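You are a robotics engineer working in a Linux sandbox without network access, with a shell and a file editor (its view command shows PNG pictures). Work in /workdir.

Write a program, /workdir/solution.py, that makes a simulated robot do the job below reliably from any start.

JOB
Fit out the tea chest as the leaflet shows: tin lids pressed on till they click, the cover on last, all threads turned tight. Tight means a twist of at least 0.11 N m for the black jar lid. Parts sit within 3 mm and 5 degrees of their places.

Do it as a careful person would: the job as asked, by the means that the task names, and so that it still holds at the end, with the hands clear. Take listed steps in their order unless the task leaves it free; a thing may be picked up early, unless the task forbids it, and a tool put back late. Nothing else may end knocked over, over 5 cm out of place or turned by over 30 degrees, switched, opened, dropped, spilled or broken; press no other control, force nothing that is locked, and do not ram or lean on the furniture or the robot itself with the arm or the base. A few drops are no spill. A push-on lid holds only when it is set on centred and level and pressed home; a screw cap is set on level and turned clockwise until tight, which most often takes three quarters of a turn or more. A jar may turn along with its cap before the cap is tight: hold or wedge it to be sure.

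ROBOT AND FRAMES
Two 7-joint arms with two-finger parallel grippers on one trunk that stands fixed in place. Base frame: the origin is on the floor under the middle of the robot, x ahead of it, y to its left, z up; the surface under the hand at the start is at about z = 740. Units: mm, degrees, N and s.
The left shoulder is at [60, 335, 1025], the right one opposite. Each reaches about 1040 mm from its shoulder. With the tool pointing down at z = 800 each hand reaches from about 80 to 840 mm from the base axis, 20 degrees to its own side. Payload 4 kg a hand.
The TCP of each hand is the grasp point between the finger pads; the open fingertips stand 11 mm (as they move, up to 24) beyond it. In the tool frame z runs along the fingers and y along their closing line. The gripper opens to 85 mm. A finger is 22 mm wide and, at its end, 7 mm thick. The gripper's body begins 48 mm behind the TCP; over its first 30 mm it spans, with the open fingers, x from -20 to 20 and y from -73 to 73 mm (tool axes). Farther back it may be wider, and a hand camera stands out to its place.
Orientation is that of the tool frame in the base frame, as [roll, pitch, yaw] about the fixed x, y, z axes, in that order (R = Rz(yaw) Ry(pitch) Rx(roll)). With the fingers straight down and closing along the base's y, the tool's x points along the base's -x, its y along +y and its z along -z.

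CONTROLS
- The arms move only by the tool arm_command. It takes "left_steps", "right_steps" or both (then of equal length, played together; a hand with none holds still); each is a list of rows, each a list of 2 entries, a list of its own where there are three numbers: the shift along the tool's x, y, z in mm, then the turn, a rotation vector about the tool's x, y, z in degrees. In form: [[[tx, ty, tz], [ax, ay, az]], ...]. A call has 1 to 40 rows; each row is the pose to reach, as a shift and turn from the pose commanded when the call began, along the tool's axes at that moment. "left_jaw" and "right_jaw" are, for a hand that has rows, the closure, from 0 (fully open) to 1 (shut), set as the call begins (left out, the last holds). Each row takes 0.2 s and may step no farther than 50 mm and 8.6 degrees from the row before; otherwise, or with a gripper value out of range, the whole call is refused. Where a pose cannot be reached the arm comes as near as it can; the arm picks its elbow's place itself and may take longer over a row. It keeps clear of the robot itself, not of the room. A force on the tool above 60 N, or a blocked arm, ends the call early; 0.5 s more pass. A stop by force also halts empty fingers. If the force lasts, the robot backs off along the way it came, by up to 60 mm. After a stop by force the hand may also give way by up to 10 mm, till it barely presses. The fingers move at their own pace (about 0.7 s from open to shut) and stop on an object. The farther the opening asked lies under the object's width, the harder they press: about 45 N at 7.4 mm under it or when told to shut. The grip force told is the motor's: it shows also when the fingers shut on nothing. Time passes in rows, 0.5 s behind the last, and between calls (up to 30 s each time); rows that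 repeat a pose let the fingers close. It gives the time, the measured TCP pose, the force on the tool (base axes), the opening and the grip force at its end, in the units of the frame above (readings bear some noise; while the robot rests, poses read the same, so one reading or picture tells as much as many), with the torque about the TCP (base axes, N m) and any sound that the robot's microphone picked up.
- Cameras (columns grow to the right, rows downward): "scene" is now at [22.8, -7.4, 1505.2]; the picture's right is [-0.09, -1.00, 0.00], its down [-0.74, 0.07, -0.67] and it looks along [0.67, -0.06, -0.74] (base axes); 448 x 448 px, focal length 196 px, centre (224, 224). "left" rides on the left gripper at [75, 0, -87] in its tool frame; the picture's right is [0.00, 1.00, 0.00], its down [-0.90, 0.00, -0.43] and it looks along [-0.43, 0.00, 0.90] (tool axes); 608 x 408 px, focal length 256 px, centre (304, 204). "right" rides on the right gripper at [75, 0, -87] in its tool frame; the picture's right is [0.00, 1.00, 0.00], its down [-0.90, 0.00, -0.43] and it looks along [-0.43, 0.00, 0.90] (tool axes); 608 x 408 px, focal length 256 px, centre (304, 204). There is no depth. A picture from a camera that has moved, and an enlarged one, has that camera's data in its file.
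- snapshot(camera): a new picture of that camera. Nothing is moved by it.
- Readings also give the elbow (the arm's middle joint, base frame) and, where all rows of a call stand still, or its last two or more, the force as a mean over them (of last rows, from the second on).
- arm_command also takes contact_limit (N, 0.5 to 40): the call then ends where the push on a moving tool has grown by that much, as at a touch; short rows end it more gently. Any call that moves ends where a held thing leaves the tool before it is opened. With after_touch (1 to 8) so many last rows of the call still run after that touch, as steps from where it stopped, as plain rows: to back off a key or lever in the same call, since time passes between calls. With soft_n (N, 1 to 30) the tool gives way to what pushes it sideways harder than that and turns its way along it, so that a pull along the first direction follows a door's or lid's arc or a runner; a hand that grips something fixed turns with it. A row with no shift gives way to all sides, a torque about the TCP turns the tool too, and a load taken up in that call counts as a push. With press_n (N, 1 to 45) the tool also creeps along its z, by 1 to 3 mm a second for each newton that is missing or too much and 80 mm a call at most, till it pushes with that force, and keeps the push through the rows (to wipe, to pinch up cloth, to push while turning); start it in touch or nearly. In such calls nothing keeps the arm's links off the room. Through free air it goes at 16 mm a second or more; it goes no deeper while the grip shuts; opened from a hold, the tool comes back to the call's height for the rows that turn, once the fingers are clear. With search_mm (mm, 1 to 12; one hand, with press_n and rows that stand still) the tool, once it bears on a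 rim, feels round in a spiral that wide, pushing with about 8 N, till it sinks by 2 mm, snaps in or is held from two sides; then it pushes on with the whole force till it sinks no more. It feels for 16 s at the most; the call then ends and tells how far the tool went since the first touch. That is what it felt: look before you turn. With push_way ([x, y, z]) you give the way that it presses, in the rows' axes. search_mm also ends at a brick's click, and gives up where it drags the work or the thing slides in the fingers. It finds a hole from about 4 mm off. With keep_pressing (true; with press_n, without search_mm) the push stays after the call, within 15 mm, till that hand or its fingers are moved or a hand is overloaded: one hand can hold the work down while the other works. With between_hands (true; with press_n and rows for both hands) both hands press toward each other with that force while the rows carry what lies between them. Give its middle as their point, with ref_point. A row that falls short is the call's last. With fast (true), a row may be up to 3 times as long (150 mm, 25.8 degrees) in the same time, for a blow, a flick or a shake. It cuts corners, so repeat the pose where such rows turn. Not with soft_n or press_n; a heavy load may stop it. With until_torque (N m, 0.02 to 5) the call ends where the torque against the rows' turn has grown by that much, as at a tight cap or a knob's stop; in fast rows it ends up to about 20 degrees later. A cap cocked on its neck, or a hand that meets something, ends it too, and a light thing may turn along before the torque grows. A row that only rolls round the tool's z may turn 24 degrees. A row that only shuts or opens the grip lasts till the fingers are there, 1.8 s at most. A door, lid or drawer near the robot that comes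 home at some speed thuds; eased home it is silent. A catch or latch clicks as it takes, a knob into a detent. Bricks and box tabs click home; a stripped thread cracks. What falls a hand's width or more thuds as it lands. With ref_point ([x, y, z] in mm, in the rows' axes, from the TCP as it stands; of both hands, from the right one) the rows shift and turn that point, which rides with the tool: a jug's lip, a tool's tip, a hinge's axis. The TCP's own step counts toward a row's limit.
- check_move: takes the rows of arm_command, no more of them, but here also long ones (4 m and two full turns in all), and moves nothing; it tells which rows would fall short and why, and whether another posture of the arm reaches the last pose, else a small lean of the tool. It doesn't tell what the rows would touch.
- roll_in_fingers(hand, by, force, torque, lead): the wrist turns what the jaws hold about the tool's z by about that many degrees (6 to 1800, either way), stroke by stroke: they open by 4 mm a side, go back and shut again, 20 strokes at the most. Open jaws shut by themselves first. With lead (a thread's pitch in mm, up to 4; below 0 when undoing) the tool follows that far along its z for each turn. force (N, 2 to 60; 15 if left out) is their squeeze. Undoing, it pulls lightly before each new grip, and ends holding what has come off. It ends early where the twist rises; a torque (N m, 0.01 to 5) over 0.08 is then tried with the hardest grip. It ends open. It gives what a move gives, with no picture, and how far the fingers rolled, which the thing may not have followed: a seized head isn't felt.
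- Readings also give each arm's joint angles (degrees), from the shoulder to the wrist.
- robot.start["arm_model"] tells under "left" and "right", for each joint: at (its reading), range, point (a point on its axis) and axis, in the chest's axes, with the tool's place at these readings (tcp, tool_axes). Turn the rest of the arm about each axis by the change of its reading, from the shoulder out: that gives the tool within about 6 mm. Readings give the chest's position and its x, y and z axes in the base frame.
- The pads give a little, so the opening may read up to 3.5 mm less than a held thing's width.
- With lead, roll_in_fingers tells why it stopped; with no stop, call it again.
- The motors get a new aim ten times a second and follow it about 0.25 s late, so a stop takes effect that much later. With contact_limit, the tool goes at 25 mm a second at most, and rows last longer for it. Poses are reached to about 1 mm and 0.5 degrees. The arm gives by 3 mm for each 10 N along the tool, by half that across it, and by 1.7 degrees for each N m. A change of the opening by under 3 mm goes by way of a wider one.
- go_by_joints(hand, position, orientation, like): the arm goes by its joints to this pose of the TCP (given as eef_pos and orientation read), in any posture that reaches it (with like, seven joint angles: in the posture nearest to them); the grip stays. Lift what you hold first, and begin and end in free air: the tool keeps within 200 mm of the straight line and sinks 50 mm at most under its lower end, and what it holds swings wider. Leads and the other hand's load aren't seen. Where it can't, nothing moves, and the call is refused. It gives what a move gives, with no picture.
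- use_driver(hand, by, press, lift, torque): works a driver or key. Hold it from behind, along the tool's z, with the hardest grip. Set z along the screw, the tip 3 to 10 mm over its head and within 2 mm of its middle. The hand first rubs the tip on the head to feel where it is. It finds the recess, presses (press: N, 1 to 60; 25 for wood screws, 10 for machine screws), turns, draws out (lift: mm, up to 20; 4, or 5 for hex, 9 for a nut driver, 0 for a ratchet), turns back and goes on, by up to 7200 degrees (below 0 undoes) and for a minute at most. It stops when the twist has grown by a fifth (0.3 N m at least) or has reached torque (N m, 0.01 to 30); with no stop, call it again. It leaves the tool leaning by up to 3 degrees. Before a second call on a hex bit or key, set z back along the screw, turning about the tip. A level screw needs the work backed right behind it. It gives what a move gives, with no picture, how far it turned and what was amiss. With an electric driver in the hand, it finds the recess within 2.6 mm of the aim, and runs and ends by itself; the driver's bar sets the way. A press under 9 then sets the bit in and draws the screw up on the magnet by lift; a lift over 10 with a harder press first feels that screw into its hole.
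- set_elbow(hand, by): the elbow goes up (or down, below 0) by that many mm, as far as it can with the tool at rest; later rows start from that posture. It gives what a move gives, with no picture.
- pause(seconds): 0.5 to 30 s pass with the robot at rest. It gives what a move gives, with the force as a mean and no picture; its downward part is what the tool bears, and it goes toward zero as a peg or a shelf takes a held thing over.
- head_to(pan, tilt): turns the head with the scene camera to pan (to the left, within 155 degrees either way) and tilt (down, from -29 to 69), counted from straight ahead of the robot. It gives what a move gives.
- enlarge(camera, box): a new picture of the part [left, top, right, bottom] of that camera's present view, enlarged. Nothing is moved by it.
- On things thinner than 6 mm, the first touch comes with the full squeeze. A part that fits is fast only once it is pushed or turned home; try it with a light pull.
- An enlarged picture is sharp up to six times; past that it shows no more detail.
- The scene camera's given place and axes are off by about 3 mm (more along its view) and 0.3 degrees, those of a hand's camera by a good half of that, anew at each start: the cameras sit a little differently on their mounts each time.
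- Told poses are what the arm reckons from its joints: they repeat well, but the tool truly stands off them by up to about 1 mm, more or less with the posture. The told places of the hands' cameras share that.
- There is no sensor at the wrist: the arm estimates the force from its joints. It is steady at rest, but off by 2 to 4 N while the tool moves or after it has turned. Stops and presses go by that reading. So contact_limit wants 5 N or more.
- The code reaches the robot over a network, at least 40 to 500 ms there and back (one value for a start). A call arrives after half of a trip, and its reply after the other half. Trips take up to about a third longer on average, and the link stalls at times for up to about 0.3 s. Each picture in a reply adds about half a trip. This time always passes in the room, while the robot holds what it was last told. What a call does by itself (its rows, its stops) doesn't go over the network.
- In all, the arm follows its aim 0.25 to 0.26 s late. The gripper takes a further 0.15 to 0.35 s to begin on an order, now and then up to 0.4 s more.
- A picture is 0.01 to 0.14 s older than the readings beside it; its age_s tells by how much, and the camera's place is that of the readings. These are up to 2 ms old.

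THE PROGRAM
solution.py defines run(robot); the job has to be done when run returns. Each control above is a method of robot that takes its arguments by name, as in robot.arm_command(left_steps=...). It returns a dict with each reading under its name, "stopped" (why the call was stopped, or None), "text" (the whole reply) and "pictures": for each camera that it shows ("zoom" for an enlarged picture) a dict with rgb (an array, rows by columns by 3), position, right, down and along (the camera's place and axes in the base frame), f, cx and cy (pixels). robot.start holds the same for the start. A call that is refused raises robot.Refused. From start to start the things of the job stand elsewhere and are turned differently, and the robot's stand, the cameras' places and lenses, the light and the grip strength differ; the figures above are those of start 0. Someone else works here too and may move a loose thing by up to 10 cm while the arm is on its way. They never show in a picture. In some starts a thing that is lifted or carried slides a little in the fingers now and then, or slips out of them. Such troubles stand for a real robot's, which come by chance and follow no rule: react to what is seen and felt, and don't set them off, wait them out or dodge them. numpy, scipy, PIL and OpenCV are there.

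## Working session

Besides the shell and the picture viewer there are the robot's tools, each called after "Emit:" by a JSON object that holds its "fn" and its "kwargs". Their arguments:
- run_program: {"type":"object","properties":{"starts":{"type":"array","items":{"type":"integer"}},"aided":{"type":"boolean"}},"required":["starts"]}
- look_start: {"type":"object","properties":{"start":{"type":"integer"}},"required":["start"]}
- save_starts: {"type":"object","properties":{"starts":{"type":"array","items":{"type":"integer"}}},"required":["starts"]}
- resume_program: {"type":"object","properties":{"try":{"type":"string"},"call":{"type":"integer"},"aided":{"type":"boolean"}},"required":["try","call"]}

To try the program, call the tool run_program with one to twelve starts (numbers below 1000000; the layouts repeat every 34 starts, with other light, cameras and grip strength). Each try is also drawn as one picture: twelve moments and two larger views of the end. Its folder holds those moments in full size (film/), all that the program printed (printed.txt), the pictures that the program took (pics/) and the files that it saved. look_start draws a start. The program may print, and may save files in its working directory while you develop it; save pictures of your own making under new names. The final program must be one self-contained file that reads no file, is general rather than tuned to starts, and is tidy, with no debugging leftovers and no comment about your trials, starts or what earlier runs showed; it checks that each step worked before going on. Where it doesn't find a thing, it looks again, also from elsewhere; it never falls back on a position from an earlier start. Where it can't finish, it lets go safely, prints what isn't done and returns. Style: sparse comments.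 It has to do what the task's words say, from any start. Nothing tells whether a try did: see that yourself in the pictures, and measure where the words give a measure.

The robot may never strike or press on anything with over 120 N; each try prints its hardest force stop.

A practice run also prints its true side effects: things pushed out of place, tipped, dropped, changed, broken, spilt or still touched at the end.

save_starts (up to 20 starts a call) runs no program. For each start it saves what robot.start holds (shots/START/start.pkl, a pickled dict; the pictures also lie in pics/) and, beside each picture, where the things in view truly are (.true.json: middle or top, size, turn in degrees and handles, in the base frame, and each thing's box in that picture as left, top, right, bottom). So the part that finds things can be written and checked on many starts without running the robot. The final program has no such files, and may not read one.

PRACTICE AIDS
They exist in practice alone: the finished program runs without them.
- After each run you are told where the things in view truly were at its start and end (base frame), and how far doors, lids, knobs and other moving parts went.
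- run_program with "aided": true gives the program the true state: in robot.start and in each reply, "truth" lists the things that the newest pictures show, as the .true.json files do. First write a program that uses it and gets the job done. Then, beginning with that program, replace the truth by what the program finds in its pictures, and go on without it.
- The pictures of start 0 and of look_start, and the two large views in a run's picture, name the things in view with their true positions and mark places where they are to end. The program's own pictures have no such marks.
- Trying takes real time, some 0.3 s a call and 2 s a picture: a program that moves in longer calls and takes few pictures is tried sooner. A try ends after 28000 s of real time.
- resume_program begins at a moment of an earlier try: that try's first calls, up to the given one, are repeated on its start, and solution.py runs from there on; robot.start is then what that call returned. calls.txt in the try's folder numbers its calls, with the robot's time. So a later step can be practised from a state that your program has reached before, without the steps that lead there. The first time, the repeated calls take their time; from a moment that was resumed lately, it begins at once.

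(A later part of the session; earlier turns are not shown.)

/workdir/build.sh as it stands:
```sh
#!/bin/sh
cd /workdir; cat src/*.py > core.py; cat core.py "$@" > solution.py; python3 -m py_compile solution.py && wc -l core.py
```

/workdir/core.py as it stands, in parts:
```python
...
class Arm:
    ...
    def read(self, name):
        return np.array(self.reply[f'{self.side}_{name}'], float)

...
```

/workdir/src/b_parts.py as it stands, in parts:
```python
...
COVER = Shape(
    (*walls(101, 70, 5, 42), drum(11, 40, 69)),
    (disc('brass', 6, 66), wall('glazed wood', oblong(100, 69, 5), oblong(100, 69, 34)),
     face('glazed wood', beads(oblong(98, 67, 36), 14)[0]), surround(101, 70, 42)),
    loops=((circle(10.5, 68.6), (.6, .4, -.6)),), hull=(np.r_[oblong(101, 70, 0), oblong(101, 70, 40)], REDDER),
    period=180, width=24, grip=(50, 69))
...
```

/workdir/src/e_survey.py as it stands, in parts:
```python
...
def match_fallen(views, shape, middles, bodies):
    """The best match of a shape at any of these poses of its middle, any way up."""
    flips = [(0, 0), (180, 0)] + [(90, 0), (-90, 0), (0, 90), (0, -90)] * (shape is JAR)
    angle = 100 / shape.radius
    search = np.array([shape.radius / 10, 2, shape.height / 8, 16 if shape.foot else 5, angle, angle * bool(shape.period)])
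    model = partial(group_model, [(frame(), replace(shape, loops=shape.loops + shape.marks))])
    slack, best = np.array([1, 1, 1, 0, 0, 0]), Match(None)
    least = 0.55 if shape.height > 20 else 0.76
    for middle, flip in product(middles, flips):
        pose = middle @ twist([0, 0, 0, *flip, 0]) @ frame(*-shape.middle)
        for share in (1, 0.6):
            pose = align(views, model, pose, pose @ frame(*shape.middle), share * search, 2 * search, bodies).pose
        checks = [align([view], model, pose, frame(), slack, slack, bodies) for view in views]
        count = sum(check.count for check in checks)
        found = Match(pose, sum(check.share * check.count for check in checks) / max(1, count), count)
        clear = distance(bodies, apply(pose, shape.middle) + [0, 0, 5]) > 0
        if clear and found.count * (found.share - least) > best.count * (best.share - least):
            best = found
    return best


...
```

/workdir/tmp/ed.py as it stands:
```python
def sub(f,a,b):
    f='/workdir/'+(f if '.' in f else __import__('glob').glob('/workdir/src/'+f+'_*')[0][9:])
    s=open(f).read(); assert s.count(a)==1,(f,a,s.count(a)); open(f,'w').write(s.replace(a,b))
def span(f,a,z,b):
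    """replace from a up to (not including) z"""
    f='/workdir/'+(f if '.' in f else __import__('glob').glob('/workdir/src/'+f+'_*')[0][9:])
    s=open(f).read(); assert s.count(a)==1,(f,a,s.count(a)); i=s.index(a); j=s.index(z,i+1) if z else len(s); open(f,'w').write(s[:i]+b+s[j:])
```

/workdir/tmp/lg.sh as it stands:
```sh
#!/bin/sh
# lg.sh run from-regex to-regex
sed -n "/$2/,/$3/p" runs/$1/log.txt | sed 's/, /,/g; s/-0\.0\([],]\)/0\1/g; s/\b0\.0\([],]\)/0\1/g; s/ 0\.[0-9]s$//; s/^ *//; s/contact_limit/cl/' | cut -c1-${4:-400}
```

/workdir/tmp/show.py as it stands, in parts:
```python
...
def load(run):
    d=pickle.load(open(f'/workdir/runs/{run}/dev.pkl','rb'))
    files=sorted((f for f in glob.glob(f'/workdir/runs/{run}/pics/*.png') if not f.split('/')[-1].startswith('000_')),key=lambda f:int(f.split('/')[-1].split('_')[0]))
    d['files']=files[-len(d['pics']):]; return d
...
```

View /workdir/tmp/m.png

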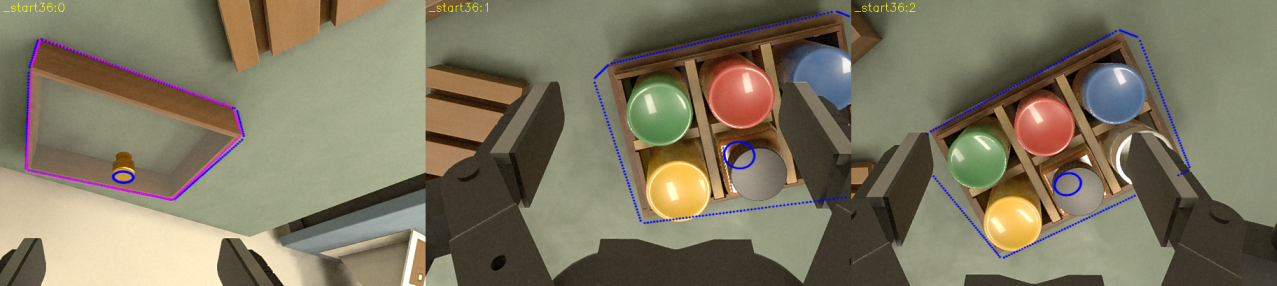

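```bash
cd /workdir/tmp && cat > e1.py <<'EOF'
from ed import *
sub('e','''[(0, 0), (180, 0)] + [(90, 0)''','''[(0, 0)] + [(180, 0)] * (shape is not COVER) + [(90, 0)''')
EOF
python3 e1.py; ../build.sh dev.py; cat sum.sh s.sh
```

```text
1894 core.py
#!/bin/sh
# sum.sh pattern runs...
p=$1; shift
for r in "$@"; do echo "== $r"; grep -E "$p" $r/log.txt | sed 's/, /,/g; s/-0\.0\([],]\)/0\1/g; s/\b0\.0\([],]\)/0\1/g; s/ [0-9]\.[0-9]s$//; s/^ *//; s/  */ /g; s/contact_limit/cl/; s/q \[[-0-9,]*\]//' | cut -c1-${W:-150}; done
#!/bin/sh
cd /workdir; W=110 tmp/sum.sh 'INJECT|TROUBLE|STANDUP|EXAMINED|REFUSED|Traceback' "$@" | sed -E 's/TROUBLE the/T/; s/array//; s/(INJECT [a-z ]*) [0-9].*/\1/; s/EXAMINED [a-z ]*\[[^]]*\] ./E/; s/STANDUP [a-z ]* (inf|[0-9])/U \1/; s/\.[0-9]?([], ])/\1/g; s/[()]//g' | awk '/^INJECT/{skip=1; printf "\n%s", $0; next} skip&&/did not get through/{skip=0; next} /^==/{printf "\n%s", $0; next} {printf " | %s", $0}' | cut -c1-${C:-700}; echo
```

Emit:
{"fn": "run_program", "kwargs": {"starts": [37,51,52,53,68,69]}}

```text
start 37: the program ran to its end; ended at 786 s after 436 calls; force stops 0; side effects: none; picture: runs/030_start37/film.png
truly, at the start (base frame, mm): tea chest middle [696.0, 61.0, 764.0], turned -93.0 degrees; long divider middle [727.0, 276.0, 767.0], turned -102.0 degrees; short divider middle [686.0, 285.0, 767.0], turned -102.0 degrees; short divider middle [645.0, 294.0, 767.0], turned -102.0 degrees; green tea tin middle [834.0, 21.0, 770.0], turned 46.0 degrees; red tea tin middle [559.0, 42.0, 770.0], turned -12.0 degrees; blue tea tin middle [852.0, -100.0, 770.0], turned -54.0 degrees; yellow tea tin middle [631.0, -166.0, 770.0], turned -127.0 degrees; honey jar middle [525.0, -133.0, 770.0], turned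 10.0 degrees; drip cup middle [623.0, 495.0, 765.0], turned 83.0 degrees; strainer basket middle [731.0, 430.0, 762.0], turned -125.0 degrees; chest cover middle [910.0, 382.0, 774.0], turned 143.0 degrees; green tin lid middle [527.0, -238.0, 747.0], turned 55.0 degrees; red tin lid middle [731.0, -401.0, 747.0], turned -131.0 degrees; blue tin lid middle [530.0, -339.0, 747.0], turned 94.0 degrees; yellow tin lid middle [746.0, -502.0, 747.0], turned 69.0 degrees
truly, at the end (base frame, mm): tea chest middle [695.0, 61.0, 764.0], turned -94.0 degrees; long divider middle [696.0, 61.0, 769.0], turned -94.0 degrees; short divider middle [698.0, 93.0, 769.0], turned -4.0 degrees; short divider middle [694.0, 30.0, 769.0], turned 176.0 degrees; green tea tin middle [732.0, 120.0, 780.0], turned -95.0 degrees; blue tea tin middle [722.0, -2.0, 780.0], turned -91.0 degrees; yellow tea tin middle [670.0, 126.0, 780.0], turned -94.0 degrees; honey jar middle [665.0, 63.0, 780.0], turned -95.0 degrees; drip cup middle [662.0, 1.0, 775.0], turned 79.0 degrees; strainer basket middle [661.0, 1.0, 790.0], turned -159.0 degrees; chest cover middle [696.0, 62.0, 814.0], turned 86.0 degrees; green tin lid middle [732.0, 120.0, 808.0], turned 96.0 degrees; red tin lid middle [728.0, 59.0, 808.0], turned -120.0 degrees; blue tin lid middle [722.0, -2.0, 808.0], turned 75.0 degrees; yellow tin lid middle [670.0, 126.0, 808.0], turned -175.0 degrees; black jar lid middle [665.0, 63.0, 808.0], turned -28.0 degrees

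start 51: the program ran to its end; ended at 1296 s after 576 calls; force stops 0; side effects: none; picture: runs/030_start51/film.png
truly, at the start (base frame, mm): tea chest middle [605.0, 48.0, 764.0], turned 88.0 degrees; long divider middle [670.0, 267.0, 767.0], turned -60.0 degrees; short divider middle [634.0, 246.0, 767.0], turned -60.0 degrees; short divider middle [597.0, 224.0, 767.0], turned -60.0 degrees; green tea tin middle [615.0, -117.0, 770.0], turned -1.0 degrees; red tea tin middle [402.0, 33.0, 770.0], turned 120.0 degrees; blue tea tin middle [446.0, -303.0, 770.0], turned -122.0 degrees; yellow tea tin middle [519.0, -180.0, 770.0], turned -29.0 degrees; honey jar middle [744.0, -84.0, 770.0], turned -132.0 degrees; drip cup middle [695.0, 494.0, 765.0], turned -150.0 degrees; strainer basket middle [395.0, 151.0, 762.0], turned 71.0 degrees; chest cover middle [865.0, 264.0, 774.0], turned 130.0 degrees; green tin lid middle [589.0, -316.0, 747.0], turned 27.0 degrees; red tin lid middle [673.0, -341.0, 747.0], turned -11.0 degrees; blue tin lid middle [754.0, -335.0, 747.0], turned 112.0 degrees; yellow tin lid middle [419.0, -468.0, 747.0], turned 107.0 degrees
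truly, at the end (base frame, mm): tea chest middle [603.0, 45.0, 764.0], turned 87.0 degrees; long divider middle [670.0, 267.0, 767.0], turned -60.0 degrees; short divider middle [601.0, 14.0, 787.0], turned 177.0 degrees; short divider middle [604.0, 76.0, 769.0], turned -93.0 degrees; green tea tin middle [615.0, -117.0, 770.0], turned -1.0 degrees; red tea tin middle [402.0, 33.0, 770.0], turned 120.0 degrees; blue tea tin middle [446.0, -303.0, 770.0], turned -122.0 degrees; yellow tea tin middle [519.0, -180.0, 770.0], turned -29.0 degrees; honey jar middle [744.0, -84.0, 770.0], turned -132.0 degrees; drip cup middle [695.0, 494.0, 765.0], turned -150.0 degrees; strainer basket middle [395.0, 151.0, 762.0], turned 71.0 degrees; chest cover middle [865.0, 264.0, 774.0], turned 130.0 degrees; green tin lid middle [589.0, -316.0, 747.0], turned 27.0 degrees; red tin lid middle [673.0, -341.0, 747.0], turned -11.0 degrees; blue tin lid middle [754.0, -335.0, 747.0], turned 112.0 degrees; yellow tin lid middle [419.0, -468.0, 747.0], turned 107.0 degrees
Stopped: the left short divider does not go home. Not done: left short divider, right short divider, honey jar, drip cup, black jar lid, strainer, yellow tin, blue tin, red tin, green tin, yellow lid, blue lid, red lid, green lid, cover

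start 52: the program ran to its end; ended at 836 s after 449 calls; force stops 0; side effects: none; picture: runs/030_start52/film.png
truly, at the start (base frame, mm): tea chest middle [584.0, 45.0, 764.0], turned 2.0 degrees; long divider middle [620.0, 235.0, 767.0], turned -89.0 degrees; short divider middle [578.0, 234.0, 767.0], turned -89.0 degrees; short divider middle [536.0, 234.0, 767.0], turned -89.0 degrees; green tea tin middle [428.0, -367.0, 770.0], turned -123.0 degrees; red tea tin middle [701.0, -72.0, 770.0], turned -96.0 degrees; blue tea tin middle [654.0, -186.0, 770.0], turned 61.0 degrees; yellow tea tin middle [748.0, 7.0, 770.0], turned -56.0 degrees; honey jar middle [438.0, -83.0, 770.0], turned -94.0 degrees; drip cup middle [530.0, 451.0, 765.0], turned -73.0 degrees; strainer basket middle [689.0, 353.0, 762.0], turned 21.0 degrees; chest cover middle [865.0, 187.0, 774.0], turned 2.0 degrees; green tin lid middle [612.0, -293.0, 747.0], turned 142.0 degrees; red tin lid middle [604.0, -393.0, 747.0], turned -109.0 degrees; blue tin lid middle [478.0, -246.0, 747.0], turned -81.0 degrees; yellow tin lid middle [709.0, -264.0, 747.0], turned 95.0 degrees
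truly, at the end (base frame, mm): tea chest middle [587.0, 46.0, 764.0], turned -4.0 degrees; long divider middle [588.0, 47.0, 769.0], turned -4.0 degrees; short divider middle [556.0, 49.0, 769.0], turned -95.0 degrees; short divider middle [619.0, 44.0, 769.0], turned -94.0 degrees; green tea tin middle [530.0, 82.0, 780.0], turned -4.0 degrees; red tea tin middle [592.0, 78.0, 780.0], turned -5.0 degrees; blue tea tin middle [652.0, 72.0, 780.0], turned -8.0 degrees; yellow tea tin middle [523.0, 20.0, 780.0], turned -5.0 degrees; honey jar middle [586.0, 15.0, 780.0], turned -5.0 degrees; drip cup middle [647.0, 10.0, 775.0], turned 77.0 degrees; strainer basket middle [647.0, 10.0, 790.0], turned -29.0 degrees; chest cover middle [588.0, 46.0, 814.0], turned -5.0 degrees; green tin lid middle [530.0, 82.0, 808.0], turned 139.0 degrees; red tin lid middle [592.0, 78.0, 808.0], turned -113.0 degrees; blue tin lid middle [652.0, 72.0, 808.0], turned -160.0 degrees; yellow tin lid middle [523.0, 20.0, 808.0], turned 91.0 degrees

start 53: the program ran to its end; ended at 1589 s after 666 calls; force stops 0; side effects: none; picture: runs/030_start53/film.png
truly, at the start (base frame, mm): tea chest middle [651.0, -13.0, 764.0], turned -88.0 degrees; long divider middle [678.0, 285.0, 767.0], turned -90.0 degrees; short divider middle [636.0, 284.0, 767.0], turned -90.0 degrees; short divider middle [594.0, 284.0, 767.0], turned -90.0 degrees; green tea tin middle [648.0, -219.0, 770.0], turned -169.0 degrees; red tea tin middle [511.0, 60.0, 770.0], turned 177.0 degrees; blue tea tin middle [386.0, -195.0, 770.0], turned -131.0 degrees; yellow tea tin middle [615.0, -312.0, 770.0], turned -96.0 degrees; honey jar middle [787.0, -45.0, 770.0], turned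 -41.0 degrees; drip cup middle [905.0, 406.0, 765.0], turned 65.0 degrees; strainer basket middle [495.0, 444.0, 762.0], turned 81.0 degrees; chest cover middle [845.0, 149.0, 774.0], turned -2.0 degrees; green tin lid middle [645.0, -578.0, 747.0], turned 111.0 degrees; red tin lid middle [756.0, -458.0, 747.0], turned -79.0 degrees; blue tin lid middle [419.0, -332.0, 747.0], turned -74.0 degrees; yellow tin lid middle [726.0, -367.0, 747.0], turned 65.0 degrees
truly, at the end (base frame, mm): tea chest middle [652.0, -16.0, 764.0], turned -93.0 degrees; long divider middle [652.0, -16.0, 769.0], turned -93.0 degrees; short divider middle [650.0, -47.0, 769.0], turned 177.0 degrees; short divider middle [654.0, 16.0, 769.0], turned -3.0 degrees; green tea tin middle [687.0, 45.0, 780.0], turned -92.0 degrees; red tea tin middle [683.0, -18.0, 780.0], turned -94.0 degrees; blue tea tin middle [680.0, -79.0, 780.0], turned -92.0 degrees; yellow tea tin middle [624.0, 47.0, 780.0], turned -97.0 degrees; honey jar middle [620.0, -15.0, 780.0], turned -94.0 degrees; drip cup middle [618.0, -76.0, 775.0], turned -32.0 degrees; strainer basket middle [617.0, -77.0, 790.0], turned 48.0 degrees; chest cover middle [652.0, -16.0, 814.0], turned -93.0 degrees; green tin lid middle [687.0, 45.0, 808.0], turned 108.0 degrees; red tin lid middle [683.0, -18.0, 808.0], turned -36.0 degrees; blue tin lid middle [680.0, -79.0, 808.0], turned -77.0 degrees; yellow tin lid middle [624.0, 47.0, 808.0], turned 62.0 degrees

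start 68: the program ran to its end; ended at 794 s after 451 calls; force stops 0; side effects: none; picture: runs/030_start68/film.png
truly, at the start (base frame, mm): tea chest middle [553.0, 33.0, 764.0], turned -170.0 degrees; long divider middle [555.0, 240.0, 767.0], turned -79.0 degrees; short divider middle [514.0, 232.0, 767.0], turned -79.0 degrees; short divider middle [472.0, 224.0, 767.0], turned -79.0 degrees; green tea tin middle [548.0, -240.0, 770.0], turned -38.0 degrees; red tea tin middle [666.0, -448.0, 770.0], turned -82.0 degrees; blue tea tin middle [444.0, -568.0, 770.0], turned -2.0 degrees; yellow tea tin middle [738.0, -32.0, 770.0], turned 173.0 degrees; honey jar middle [660.0, -188.0, 770.0], turned 66.0 degrees; drip cup middle [606.0, 494.0, 765.0], turned -166.0 degrees; strainer basket middle [615.0, 405.0, 762.0], turned -80.0 degrees; chest cover middle [780.0, 214.0, 774.0], turned 110.0 degrees; green tin lid middle [437.0, -147.0, 747.0], turned -105.0 degrees; red tin lid middle [535.0, -355.0, 747.0], turned 54.0 degrees; blue tin lid middle [670.0, -304.0, 747.0], turned 28.0 degrees; yellow tin lid middle [446.0, -388.0, 747.0], turned -19.0 degrees
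truly, at the end (base frame, mm): tea chest middle [552.0, 32.0, 764.0], turned -173.0 degrees; long divider middle [552.0, 31.0, 769.0], turned 7.0 degrees; short divider middle [583.0, 36.0, 769.0], turned -83.0 degrees; short divider middle [520.0, 28.0, 769.0], turned -83.0 degrees; green tea tin middle [617.0, 9.0, 780.0], turned -173.0 degrees; red tea tin middle [554.0, 1.0, 780.0], turned -174.0 degrees; blue tea tin middle [493.0, -6.0, 780.0], turned -175.0 degrees; yellow tea tin middle [608.0, 71.0, 780.0], turned -176.0 degrees; honey jar middle [549.0, 63.0, 780.0], turned -174.0 degrees; drip cup middle [487.0, 55.0, 775.0], turned -144.0 degrees; strainer basket middle [486.0, 55.0, 790.0], turned -133.0 degrees; chest cover middle [552.0, 33.0, 814.0], turned -173.0 degrees; green tin lid middle [617.0, 9.0, 808.0], turned -97.0 degrees; red tin lid middle [554.0, 1.0, 808.0], turned 61.0 degrees; blue tin lid middle [493.0, -6.0, 808.0], turned 36.0 degrees; yellow tin lid middle [608.0, 71.0, 808.0], turned 3.0 degrees

start 69: the program ran to its end; ended at 715 s after 399 calls; force stops 0; side effects: none; picture: runs/030_start69/film.png
truly, at the start (base frame, mm): tea chest middle [571.0, -76.0, 764.0], turned -94.0 degrees; long divider middle [576.0, 155.0, 767.0], turned -84.0 degrees; short divider middle [535.0, 151.0, 767.0], turned -84.0 degrees; short divider middle [493.0, 146.0, 767.0], turned -84.0 degrees; green tea tin middle [652.0, -250.0, 770.0], turned 160.0 degrees; red tea tin middle [714.0, -353.0, 770.0], turned -173.0 degrees; blue tea tin middle [460.0, -467.0, 770.0], turned -86.0 degrees; yellow tea tin middle [729.0, -137.0, 770.0], turned -174.0 degrees; honey jar middle [463.0, -231.0, 770.0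], turned 82.0 degrees; drip cup middle [824.0, 270.0, 765.0], turned 135.0 degrees; strainer basket middle [624.0, 365.0, 762.0], turned -70.0 degrees; chest cover middle [797.0, 77.0, 774.0], turned 161.0 degrees; green tin lid middle [545.0, -527.0, 747.0], turned -49.0 degrees; red tin lid middle [515.0, -347.0, 747.0], turned 148.0 degrees; blue tin lid middle [698.0, -567.0, 747.0], turned 73.0 degrees; yellow tin lid middle [575.0, -671.0, 747.0], turned 51.0 degrees
truly, at the end (base frame, mm): tea chest middle [572.0, -76.0, 764.0], turned -96.0 degrees; long divider middle [572.0, -76.0, 769.0], turned -96.0 degrees; short divider middle [575.0, -45.0, 769.0], turned -6.0 degrees; short divider middle [569.0, -107.0, 769.0], turned -6.0 degrees; green tea tin middle [609.0, -16.0, 780.0], turned -95.0 degrees; red tea tin middle [603.0, -78.0, 780.0], turned -96.0 degrees; blue tea tin middle [597.0, -140.0, 780.0], turned -93.0 degrees; yellow tea tin middle [546.0, -11.0, 780.0], turned -103.0 degrees; honey jar middle [541.0, -74.0, 780.0], turned -96.0 degrees; drip cup middle [535.0, -134.0, 775.0], turned 39.0 degrees; strainer basket middle [534.0, -135.0, 790.0], turned -76.0 degrees; chest cover middle [572.0, -76.0, 814.0], turned 84.0 degrees; green tin lid middle [609.0, -16.0, 808.0], turned -24.0 degrees; red tin lid middle [603.0, -78.0, 808.0], turned 158.0 degrees; blue tin lid middle [597.0, -140.0, 808.0], turned 98.0 degrees; yellow tin lid middle [546.0, -11.0, 808.0], turned 93.0 degrees
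```

```bash
cd /workdir && W=130 tmp/sum.sh 'FOUND|TROUBLE|PLAN|RESULT' runs/030_start51 | head -32; W=130 tmp/sum.sh 'LABEL|TROUBLE|SLID|(RESULT|LOWERED|PLAN|STRAIGHTEN|PRESSED) yellow' runs/030_start69 runs/030_start53;  W=130 tmp/sum.sh 'LABEL|TROUBLE|SLID|(RESULT|LOWERED|PLAN|STRAIGHTEN|PRESSED) blue' runs/030_start52
```

```text
== runs/030_start51
FOUND [603. 51.] 88 0.88
FOUND [613. 202.] 121 0.79
FOUND [633. 250.] 121 0.87
FOUND [653. 298.] 122 0.91
FOUND [690. 498.] 0 0.93
FOUND [ 517. -176.] 0 0.85
FOUND [ 444. -298.] 0 0.71
FOUND [402. 37.] 0 0.87
FOUND [ 613. -113.] 0 0.83
FOUND [ 418. -464.] 0 0.91
FOUND [ 752. -330.] 0 0.82
FOUND [ 671. -335.] 0 0.81
FOUND [ 587. -311.] 0 0.91
FOUND [859. 267.] 129 0.86
FOUND [ 640. -192.] 0 0.87
FOUND [395. 156.] 0 0.87
FOUND [741. -78.] 48 0.62
PLAN long divider 7.6 left 0
TROUBLE the long divider sits askew in the fingers
FOUND [638. 247.] 120 0.82
FOUND [656. 295.] 122 0.91
FOUND [744. -82.] 49 0.63
FOUND [694. 495.] 0 0.91
FOUND [ 520. -179.] 0 0.84
FOUND [ 447. -302.] 0 0.7
FOUND [406. 34.] 0 0.87
FOUND [ 617. -116.] 0 0.83
FOUND [ 421. -466.] 0 0.89
FOUND [ 755. -333.] 0 0.82
FOUND [ 675. -339.] 0 0.82
FOUND [ 590. -315.] 0 0.91
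== runs/030_start69
LABEL tea chest -94 1
LABEL honey jar 82 2
LABEL honey jar 83 1
SLID drip cup [-1.1 -0. 0.8 0. 0.9 0. ]
LABEL yellow tin -172 6
PLAN yellow tin 11.6 right 5
LOWERED yellow tin [ 0.1 0.1 0.1 0.2 -0.1 -0.1]
RESULT yellow tin [-0.1 0.2 -0. -0. 0. -0.1]
LABEL blue tin -88 6
LABEL red tin -173 5
LABEL green tin 160 6
PLAN yellow lid 11.6 right 0
LOWERED yellow lid [ 0.4 -0.2 -0.2 -0.2 0. 0.4]
RESULT yellow lid [ 0. 0. -0. -0. 0. -0.1]
== runs/030_start53
LABEL tea chest -88 1
TROUBLE the honey jar was not found
TROUBLE the honey jar was not found
LABEL honey jar -42 1
SLID black jar lid [-2.9 0.1 -0.1 -0. 18.6 -0. ]
LABEL yellow tin -95 5
PLAN yellow tin 6.3 right 0
LOWERED yellow tin [ 0.4 0. 0.1 -0.1 -0.4 -0.2]
RESULT yellow tin [ 0.5 0.2 0. 0. -0. -0.2]
LABEL blue tin -131 5
LABEL red tin 178 8
LABEL green tin -169 5
PLAN yellow lid 13.5 right 0
LOWERED yellow lid [ 0.6 0.5 0.4 -0.2 -0.3 -0.1]
RESULT yellow lid [-0. -0. -0. 0. -0. -0.2]
TROUBLE the left arm did not get through
TROUBLE the left arm did not get through
TROUBLE the fingers met something over the cover
TROUBLE the fingers met something over the cover
TROUBLE the fingers met something over the cover
TROUBLE the fingers met something over the cover
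TROUBLE the left arm did not get through
== runs/030_start52
LABEL tea chest 2 1
LABEL honey jar -93 1
TROUBLE the left arm did not get through
LABEL yellow tin -55 5
LABEL blue tin 61 6
PLAN blue tin 16.1 right 10
LOWERED blue tin [ 0.3 0.2 2.1 -0. -0.2 0. ]
RESULT blue tin [ 0.2 -0.5 0. -0. -0. 0. ]
LABEL red tin -95 6
LABEL green tin -124 6
PLAN blue lid 17.7 right 5
LOWERED blue lid [-0.3 0.3 0.2 0. -0. 0.2]
RESULT blue lid [-0. 0. -0. -0. -0. 0.]
```

```bash
cd /workdir && tmp/lg.sh 030_start69 'PLAN yellow tin' 'CHECKPOINT blue tin' 170;  tmp/lg.sh 030_start69 'PLAN yellow lid' 'CHECKPOINT blue lid' 170; cat tmp/lab.py
```

```text
PLAN yellow tin 11.6 right 5
#204 t393.0 r  24 {'jaw': 0.25} [728.0,-138.0,864.6] F [0.3,-1.0,-0.9] w 64.4 0.1 q [-8,42,8,73,-11]
fit89 p79 yellow tin d [0.1,-0.09,-0.63,0,0,0] at [729.1,-137.4,739.4] -172.5 share 0.97 n 186 
#206 t394.9 r  4  [727.5,-137.7,834.2] F [0.2,0.1,0.1] w 64.4 0.0 q [-8,45,8,68,-12]
#207 t397.4 r  9 {'cl': 8} [727.9,-137.8,800.9] F [0,-0.8,-1.4] w 64.4 0.2 q [-8,47,8,64,-13]
fit90 p80 yellow tin d [0.24,-0.04,-0.45,0,0,0] at [729.1,-137.3,739.6] -172.5 share 0.89 n 186 
#209 t399.0 r  1 {'jaw': 0.53} [728.0,-137.7,801.2] F [-0.2,-0.2,-1.1] w 49.9 29.1 q [-8,47,8,64,-13]
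fit91 p81 yellow tin d [0.08,-0.15,-0.41,0,0,0] at [729.2,-137.2,739.6] -172.5 share 0.87 n 186 
fit92 p81 yellow tin HELD d [0.44,-0.04,-0.1,0,-0.67,-0.01] at [729.2,-137.1,740.1] -172.5 share 0.95 n 186 
#211 t401.8 r  8  [727.7,-138.0,890.6] F [-0.2,-0.8,-1.5] w 49.9 28.0 q [-8,40,8,76,-12]
fit93 p82 yellow tin HELD d [-0.06,-0.01,0.07,0.03,-0.06,0.01] at [728.9,-137.7,829.0] -172.5 share 0.97 n 186 
#213 t406.1 r  16  [545.9,-12.2,888.8] F [0.5,-0.5,-2.3] w 49.5 27.8 q [-28,73,17,62,40]
fit94 p83 yellow tin HELD d [-0.75,0.02,0.62,0.09,0.9,0.04] at [546.1,-11.1,826.8] -95.6 share 0.88 n 186 
fit95 p83 yellow tin HELD d [-0.75,0.02,0.62,0.09,0.9,0.04] at [546.1,-11.1,826.8] -95.6 share 0.88 n 186 
fit96 p84 tea chest d [0.25,0.59,-1.05,0,0,0.15] at [571.9,-76.1,738.9] -95.5 share 0.64 n 587 
#216 t409.0 r  5  [547.6,-12.1,859.0] F [-0.4,-1.4,-1.5] w 49.5 27.7 q [-28,75,20,58,38]
fit97 p85 tea chest d [0.37,-0.1,-0.71,0,0,-0.02] at [571.8,-76.1,739.3] -95.5 share 0.66 n 603 
#218 t410.8 r  2  [546.2,-12.0,852.8] F [0.1,-1.3,-0.9] w 49.5 28.3 q [-28,76,20,57,38]
#219 t415.3 r  19 {'cl': 8} [546.7,-12.0,811.3] F [-0.9,1.2,-0.3] w 49.5 27.8 q [-26,77,21,52,37] TOUCH
LOWERED yellow tin [ 0.1  0.1  0.1  0.2 -0.1 -0.1]
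#220 t416.6 r  1 {'jaw': 0.34} [546.7,-11.9,811.3] F [-0.7,1.4,-0.7] w 56.6 0.1 q [-26,77,21,52,37]
#221 t418.2 r  5  [546.2,-12.0,841.2] F [0.3,0,0.5] w 56.6 0.2 q [-27,76,20,56,38]
#222 t420.1 r  6 {'jaw': 0.0} [546.8,-12.0,876.4] F [0.7,0.1,0.3] w 85.0 0.0 q [-28,74,19,60,39]
fit98 p86 tea chest d [0.22,-0.01,-0.55,0,0,-0.1] at [571.8,-76.0,739.5] -95.6 share 0.75 n 897 
fit99 p87 yellow tin d [0.07,0.11,-0.64,0,0,0] at [547.2,-11.3,749.4] -95.7 share 1.00 n 72 
RESULT yellow tin [-0.1  0.2 -0.  -0.   0.  -0.1]
CHECKPOINT blue tin call 224
PLAN yellow lid 11.6 right 0
#294 t540.0 r  22 {'jaw': 0.24} [576.6,-677.4,862.6] F [0.1,-0.4,0.2] w 64.4 0.0 q [-28,58,23,71,110]
fit135 p118 yellow lid d [-1.93,5.96,-1.02,0,0,0] at [575.5,-671.3,739.0] -0.0 share 0.96 n 84 
#296 t541.9 r  4  [576.4,-670.7,835.1] F [-1.0,-0.2,-0.5] w 64.4 0.1 q [-27,61,24,67,108]
#297 t545.9 r  17 {'cl': 8} [576.1,-671.0,763.8] F [1.2,0,0.2] w 64.4 0.0 q [-25,64,26,59,107]
fit136 p119 yellow lid d [0.06,-0.45,-0.42,0,0,0] at [575.5,-671.3,739.6] 0.0 share 0.96 n 84 
#299 t547.6 r  1 {'jaw': 0.52} [576.2,-671.0,764.0] F [1.2,-0.4,0.3] w 50.3 30.4 q [-25,64,26,59,107]
fit137 p120 yellow lid d [0.77,-0.14,-0.25,0,0,0] at [576.3,-671.3,739.8] 0.0 share 0.87 n 84 
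fit138 p120 yellow lid HELD d [-0.2,0.01,0.43,0.01,-0.46,0] at [576.3,-671.4,739.6] 0.0 share 0.88 n 84 
#301 t550.2 r  8  [575.6,-671.2,852.1] F [0.2,0.7,-0.8] w 50.3 29.6 q [-28,60,25,69,108]
fit139 p121 yellow lid HELD d [-0.09,0.04,0.21,0,-0.22,0] at [576.1,-671.9,827.2] 0.0 share 0.90 n 84 
#303 t555.7 r  22  [569.1,-40.0,851.2] F [1.5,1.2,0.2] w 49.9 29.6 q [-34,70,29,66,80]
fit140 p122 yellow lid HELD d [0.07,0.02,0.06,0,-0.42,0] at [569.8,-40.4,827.1] 39.1 share 0.94 n 84 
fit141 p123 tea chest d [0.31,0.37,-1.06,0,0,-0.09] at [571.7,-76.4,738.9] -95.8 share 0.60 n 650 
fit142 p124 yellow tin d [0.03,-0.03,-0.1,0,0,0] at [547.0,-11.2,749.9] -95.9 share 1.00 n 63 
#307 t559.4 r  7  [546.9,-11.1,845.0] F [1.8,0.6,-0.8] w 49.9 30.0 q [-35,71,31,65,75]
#308 t560.5 r  2  [546.9,-11.1,839.6] F [1.9,0.5,-1.2] w 49.9 29.4 q [-35,71,31,65,75]
#309 t563.2 r  9 {'cl': 8} [547.2,-10.6,823.9] F [0.4,-0.3,1.4] w 49.9 29.7 q [-34,72,31,63,75] heard: snap TOUCH
LOWERED yellow lid [ 0.4 -0.2 -0.2 -0.2  0.   0.4]
#310 t564.4 r  1  [545.8,-10.6,824.2] F [0.2,0.1,0] w 49.9 30.2 q [-35,72,31,63,75]
#311 t566.0 r  1 {'jaw': 0.34} [545.8,-10.3,824.1] F [-0.8,0.2,0.4] w 57.3 0.0 q [-34,72,31,63,74]
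#312 t567.7 r  5  [546.2,-11.1,854.3] F [-1.4,0.4,0.5] w 57.3 0.1 q [-35,70,30,66,75]
#313 t569.6 r  6 {'jaw': 0.0} [546.4,-10.8,888.9] F [-0.7,0.5,1.1] w 85.0 0.0 q [-36,68,28,71,77]
fit143 p125 tea chest d [0.36,0.82,-1.2,0,0,0.21] at [572.1,-76.5,738.8] -95.6 share 0.62 n 835 
RESULT yellow lid [ 0.   0.  -0.  -0.   0.  -0.1]
CHECKPOINT blue lid call 314
import sys,pickle,re,glob,numpy as np
E={}
for r in sys.argv[1:]:
    try: d=pickle.load(open(r+'/dev.pkl','rb'))
    except Exception as e: continue
    calls=d['calls']; n=0; last={}
    for l in open(r+'/log.txt'):
        m=re.match(r'\s+#(\d+)',l)
        if m: n=int(m[1])
        m=re.match(r'LABEL (\w+) tin (-?\d+) (\d+)',l)
        if m and int(m[3])<15:
            for k in (n,n+1,n-1):
                t=[t for t in (calls[k][2].get('truth') or []) if t['name']==m[1]+' tea tin'] if k<len(calls) and isinstance(calls[k][2],dict) else []
                if t:
                    key=[a for a in t[0] if 'turn' in a or 'yaw' in a][0]
                    E.setdefault(m[1],[]).append(round((int(m[2])-t[0][key]+180)%360-180)); break
for c,v in E.items(): print(c,len(v),np.mean(v).round(2),np.std(v).round(2),sorted(v))
```

```bash
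cd /workdir && cat > tmp/yw.py <<'EOF'
import sys,pickle,re,numpy as np
w=lambda a:(a+180)%360-180
for r in sys.argv[1:]:
    d=pickle.load(open(r+'/dev.pkl','rb')); calls=d['calls']; cp=sorted((c['n'],k) for k,c in d['cp'].items())
    lab={m[1]:int(m[2]) for m in re.finditer(r'LABEL (\w+) tin (-?\d+) (\d+)',open(r+'/log.txt').read())}
    out={};chest=None;pre={}
    for n,(_,kw,rep) in enumerate(calls,1):
        if not isinstance(rep,dict): continue
        T={t['name']:t for t in rep.get('truth') or []}
        if 'tea chest' in T: chest=T['tea chest']
        for c in ('yellow','blue','red','green'):
            t=T.get(c+' tea tin')
            if not t: continue
            if abs(t['centre'][2]-770)<1.1: pre[c]=t['yaw']
            if abs(t['centre'][2]-780)<1.1 and 'tea chest' in T:
                e=int(w(t['yaw']-chest['yaw'])); L=out.setdefault(c,[])
                stage=[k for m,k in cp if m<n][-1]
                if not L or abs(L[-1][1]-e)>1: L.append((stage,e))
    print(r[5:],' | '.join(f"{c[0]} lab{int(w(pre.get(c,0)-lab.get(c,0)))} "+' '.join(f"{'' if i==0 else s+':'}{e}" for i,(s,e) in enumerate(L)) for c,L in out.items()))
EOF
python3 tmp/yw.py runs/01[2-9]_start* runs/020_* runs/025_* 2>&1 | grep lab
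```

```text
012_start3 y lab1 0
012_start5 y lab0 1 yellow lid:-1 | b lab0 0 blue lid:2 | r lab1 2 | g lab1 1 green lid:-1
015_start10 y lab-1 -6 | b lab1 2 | r lab-3 -2 | g lab-2 0
015_start11 y lab1 2 yellow lid:4 | b lab1 1 | r lab0 1 red lid:4 | g lab-2 -1
015_start12 y lab-1 -5 | b lab-1 -2 | r lab0 -1 | g lab-1 -1
015_start13 y lab0 -1 | b lab1 0 | r lab1 0 | g lab-1 -2
015_start2 y lab0 -1 | b lab-1 -1 | r lab0 0
015_start7 y lab0 0 | b lab1 2 | r lab1 1 | g lab-3 -2
015_start8 y lab0 -1 | b lab2 1 | r lab-1 0 | g lab0 1
015_start9 y lab1 0 | b lab0 1 | r lab-10 -1 | g lab0 -1
016_start1 y lab-2 -1 | b lab2 2 | r lab0 0 | g lab-2 -2
016_start14 y lab-1 -1 | b lab0 0 | r lab0 0 | g lab1 0
016_start15 y lab0 0 | b lab0 2 | r lab0 -1 | g lab1 1
016_start16 y lab1 1 | b lab3 3 | r lab1 1 | g lab1 1
016_start18 y lab1 2 | b lab1 2 | r lab-1 -2 | g lab2 1
016_start19 y lab-1 -1 | b lab0 0 | r lab1 1 | g lab0 0
016_start34 y lab-1 -2 | b lab-1 -1 | r lab0 1 | g lab-1 -1
016_start6 y lab0 0 | b lab1 0 | r lab0 0 | g lab-1 -2
016_start8 y lab0 -1 | b lab1 2 | r lab-1 0 | g lab1 1
018_start7 y lab0 1 | b lab1 2 | r lab1 2 | g lab-3 -2
019_start35 y lab-2 -1 | b lab2 3 | r lab0 1 | g lab-1 -1
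019_start36 y lab-1 -1 | b lab-1 -1 | r lab0 0 | g lab31 1
019_start37 y lab0 0 | b lab2 2 | r lab-1 -1 | g lab35 11
019_start38 y lab1 0 | b lab-2 3 | r lab-2 -1 | g lab-1 -1
019_start39 y lab2 2 | b lab0 0 | r lab0 1 | g lab0 0
019_start40 y lab-1 -1 | b lab1 2 | r lab0 2 | g lab-1 -1
020_start41 y lab-2 -3 | b lab1 1 | r lab-1 -1 | g lab0 -1
020_start42 y lab0 0 | b lab1 1
020_start44 y lab-1 -6 | b lab-2 -4
```

Emit:
{"fn": "run_program", "kwargs": {"starts": [69], "aided": true}}

```text
start 69: the program ran to its end; ended at 883 s after 471 calls; force stops 0; side effects: none; picture: runs/031_start69/film.png
truly, at the start (base frame, mm): tea chest middle [571.0, -76.0, 764.0], turned -94.0 degrees; long divider middle [576.0, 155.0, 767.0], turned -84.0 degrees; short divider middle [535.0, 151.0, 767.0], turned -84.0 degrees; short divider middle [493.0, 146.0, 767.0], turned -84.0 degrees; green tea tin middle [652.0, -250.0, 770.0], turned 160.0 degrees; red tea tin middle [714.0, -353.0, 770.0], turned -173.0 degrees; blue tea tin middle [460.0, -467.0, 770.0], turned -86.0 degrees; yellow tea tin middle [729.0, -137.0, 770.0], turned -174.0 degrees; honey jar middle [463.0, -231.0, 770.0], turned 82.0 degrees; drip cup middle [824.0, 270.0, 765.0], turned 135.0 degrees; strainer basket middle [624.0, 365.0, 762.0], turned -70.0 degrees; chest cover middle [797.0, 77.0, 774.0], turned 161.0 degrees; green tin lid middle [545.0, -527.0, 747.0], turned -49.0 degrees; red tin lid middle [515.0, -347.0, 747.0], turned 148.0 degrees; blue tin lid middle [698.0, -567.0, 747.0], turned 73.0 degrees; yellow tin lid middle [575.0, -671.0, 747.0], turned 51.0 degrees
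truly, at the end (base frame, mm): tea chest middle [571.0, -76.0, 764.0], turned -96.0 degrees; long divider middle [571.0, -76.0, 769.0], turned -96.0 degrees; short divider middle [575.0, -45.0, 769.0], turned -6.0 degrees; short divider middle [567.0, -108.0, 769.0], turned -6.0 degrees; green tea tin middle [609.0, -18.0, 780.0], turned -97.0 degrees; red tea tin middle [602.0, -79.0, 780.0], turned -96.0 degrees; blue tea tin middle [595.0, -141.0, 780.0], turned -94.0 degrees; yellow tea tin middle [547.0, -10.0, 780.0], turned -97.0 degrees; honey jar middle [541.0, -73.0, 780.0], turned -97.0 degrees; drip cup middle [534.0, -134.0, 775.0], turned 38.0 degrees; strainer basket middle [533.0, -135.0, 790.0], turned -76.0 degrees; chest cover middle [571.0, -76.0, 814.0], turned 83.0 degrees; green tin lid middle [609.0, -18.0, 808.0], turned -55.0 degrees; red tin lid middle [602.0, -79.0, 808.0], turned 141.0 degrees; blue tin lid middle [595.0, -141.0, 808.0], turned 161.0 degrees; yellow tin lid middle [547.0, -10.0, 808.0], turned 92.0 degrees
```

```bash
cd /workdir && cat > tmp/yw2.py <<'EOF'
import sys,pickle,re,numpy as np
w=lambda a:(a+180)%360-180
for a in sys.argv[1:]:
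    r,c=a.split(':'); d=pickle.load(open('runs/'+r+'/dev.pkl','rb')); calls=d['calls']; cp=sorted((c['n'],k) for k,c in d['cp'].items())
    i=[k for m,k in cp].index(c+' tin'); n0=cp[i][0]; n1=next((m for m,k in cp[i:] if not k.startswith(c+' tin')),len(calls)); print('==',a)
    h='right'
    for n,(nm,kw,rep) in enumerate(calls,1):
        if not n0<n<=n1 or not isinstance(rep,dict): continue
        if 'left_steps' in kw: h='left'
        if 'right_steps' in kw: h='right'
        T={t['name']:t for t in rep.get('truth') or []}; t=T.get(c+' tea tin')
        if 'clock' in rep: last=rep
        if t: print(n,nm[:4],t['centre'],t['yaw'],t['tilt'],'rel',round(w(t['yaw']-last[h+'_orientation'][2]),1),last[h+'_eef_pos'],last[h+'_width'],last[h+'_force'])
EOF
python3 tmp/yw2.py 015_start10:yellow 015_start12:yellow 020_start44:yellow | grep -v arm_ | cut -c1-130
```

```text
== 015_start10:yellow
202 enla [552.0, -177.0, 770.0] 76.0 0 rel 45.9 [592.0, -151.2, 872.5] 85.1 [-0.1, 1.4, -0.4]
204 enla [552.0, -177.0, 770.0] 76.0 0 rel -1.3 [552.8, -176.2, 865.4] 64.4 [1.9, -0.2, 0.5]
207 enla [552.0, -177.0, 770.0] 76.0 0 rel -1.6 [552.5, -175.7, 800.5] 64.4 [0.8, 0.5, 0.3]
209 enla [552.0, -177.0, 770.0] 76.0 0 rel -1.6 [552.5, -175.7, 801.6] 50.0 [0.7, 0.3, 0.6]
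211 enla [552.0, -178.0, 859.0] 76.0 0 rel -1.6 [552.2, -176.3, 889.9] 50.0 [1.6, -0.9, -1.4]
213 enla [602.0, 96.0, 858.0] -103.0 0 rel -6.6 [601.4, 95.6, 888.6] 49.6 [0.1, 0.7, 0.2]
214 snap [602.0, 96.0, 858.0] -103.0 0 rel -6.6 [601.4, 95.6, 888.6] 49.6 [0.1, 0.7, 0.2]
220 enla [602.0, 96.0, 780.0] -103.0 0 rel -6.6 [602.1, 94.4, 870.9] 85.1 [1.5, 0.1, 0.5]
221 enla [602.0, 96.0, 780.0] -103.0 0 rel -6.6 [602.1, 94.4, 870.9] 85.1 [1.5, 0.1, 0.5]
== 015_start12:yellow
169 enla [738.0, -50.0, 770.0] -137.0 0 rel 28.2 [686.2, -61.8, 872.6] 85.1 [1.8, 0.9, -1.5]
172 enla [738.0, -50.0, 770.0] -137.0 0 rel -166.5 [734.3, -50.8, 864.0] 64.2 [-0.8, -0.6, 0.6]
175 enla [738.0, -50.0, 770.0] -137.0 0 rel -166.4 [736.9, -52.5, 802.3] 64.2 [-0.6, -0.5, 0.6]
177 enla [738.0, -50.0, 771.0] -137.0 0 rel -166.4 [737.0, -52.7, 802.6] 50.2 [-0.1, -0.1, 0.5]
179 enla [739.0, -50.0, 858.0] -137.0 0 rel -166.4 [736.9, -53.1, 889.9] 50.2 [1.8, -0.6, -1.0]
181 enla [496.0, -23.0, 858.0] -7.0 1 rel -168.7 [499.5, -24.1, 890.4] 49.8 [-3.2, -4.3, 0.1]
182 snap [496.0, -23.0, 858.0] -7.0 1 rel -168.7 [499.5, -24.1, 890.4] 49.8 [-3.2, -4.3, 0.1]
188 enla [500.0, -23.0, 780.0] -8.0 0 rel -169.2 [503.9, -23.3, 878.0] 85.1 [0.0, -1.1, 1.5]
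189 enla [500.0, -23.0, 780.0] -8.0 0 rel -169.2 [503.9, -23.3, 878.0] 85.1 [0.0, -1.1, 1.5]
== 020_start44:yellow
341 enla [552.0, -177.0, 770.0] 76.0 0 rel 46.1 [591.5, -153.5, 872.2] 85.3 [-0.8, 1.3, -0.4]
343 enla [552.0, -177.0, 770.0] 76.0 0 rel -1.6 [552.3, -178.4, 866.0] 64.3 [-0.3, -0.6, -2.1]
346 enla [552.0, -177.0, 770.0] 76.0 0 rel -1.6 [552.6, -178.0, 800.9] 64.3 [0.5, 0.2, 1.2]
348 enla [553.0, -177.0, 770.0] 76.0 0 rel -1.6 [552.6, -178.0, 801.6] 50.0 [0.7, 0.5, 0.5]
350 enla [553.0, -177.0, 859.0] 76.0 0 rel -1.6 [552.9, -178.2, 890.0] 50.0 [1.3, 0.3, -1.5]
352 enla [600.0, 97.0, 858.0] -97.0 0 rel -0.8 [600.3, 97.2, 888.7] 50.0 [0.8, -1.4, -0.5]
353 snap [600.0, 97.0, 858.0] -97.0 0 rel -0.8 [600.3, 97.2, 888.7] 50.0 [0.8, -1.4, -0.5]
355 snap [602.0, 96.0, 829.0] -98.0 0 rel -1.3 [602.6, 95.8, 860.3] 50.0 [1.3, -1.6, -0.5]
362 enla [601.0, 96.0, 780.0] -102.0 0 rel -5.9 [602.0, 95.7, 876.3] 85.3 [0.3, 3.7, -0.6]
363 enla [601.0, 96.0, 780.0] -102.0 0 rel -5.9 [602.0, 95.7, 876.3] 85.3 [0.3, 3.7, -0.6]
```

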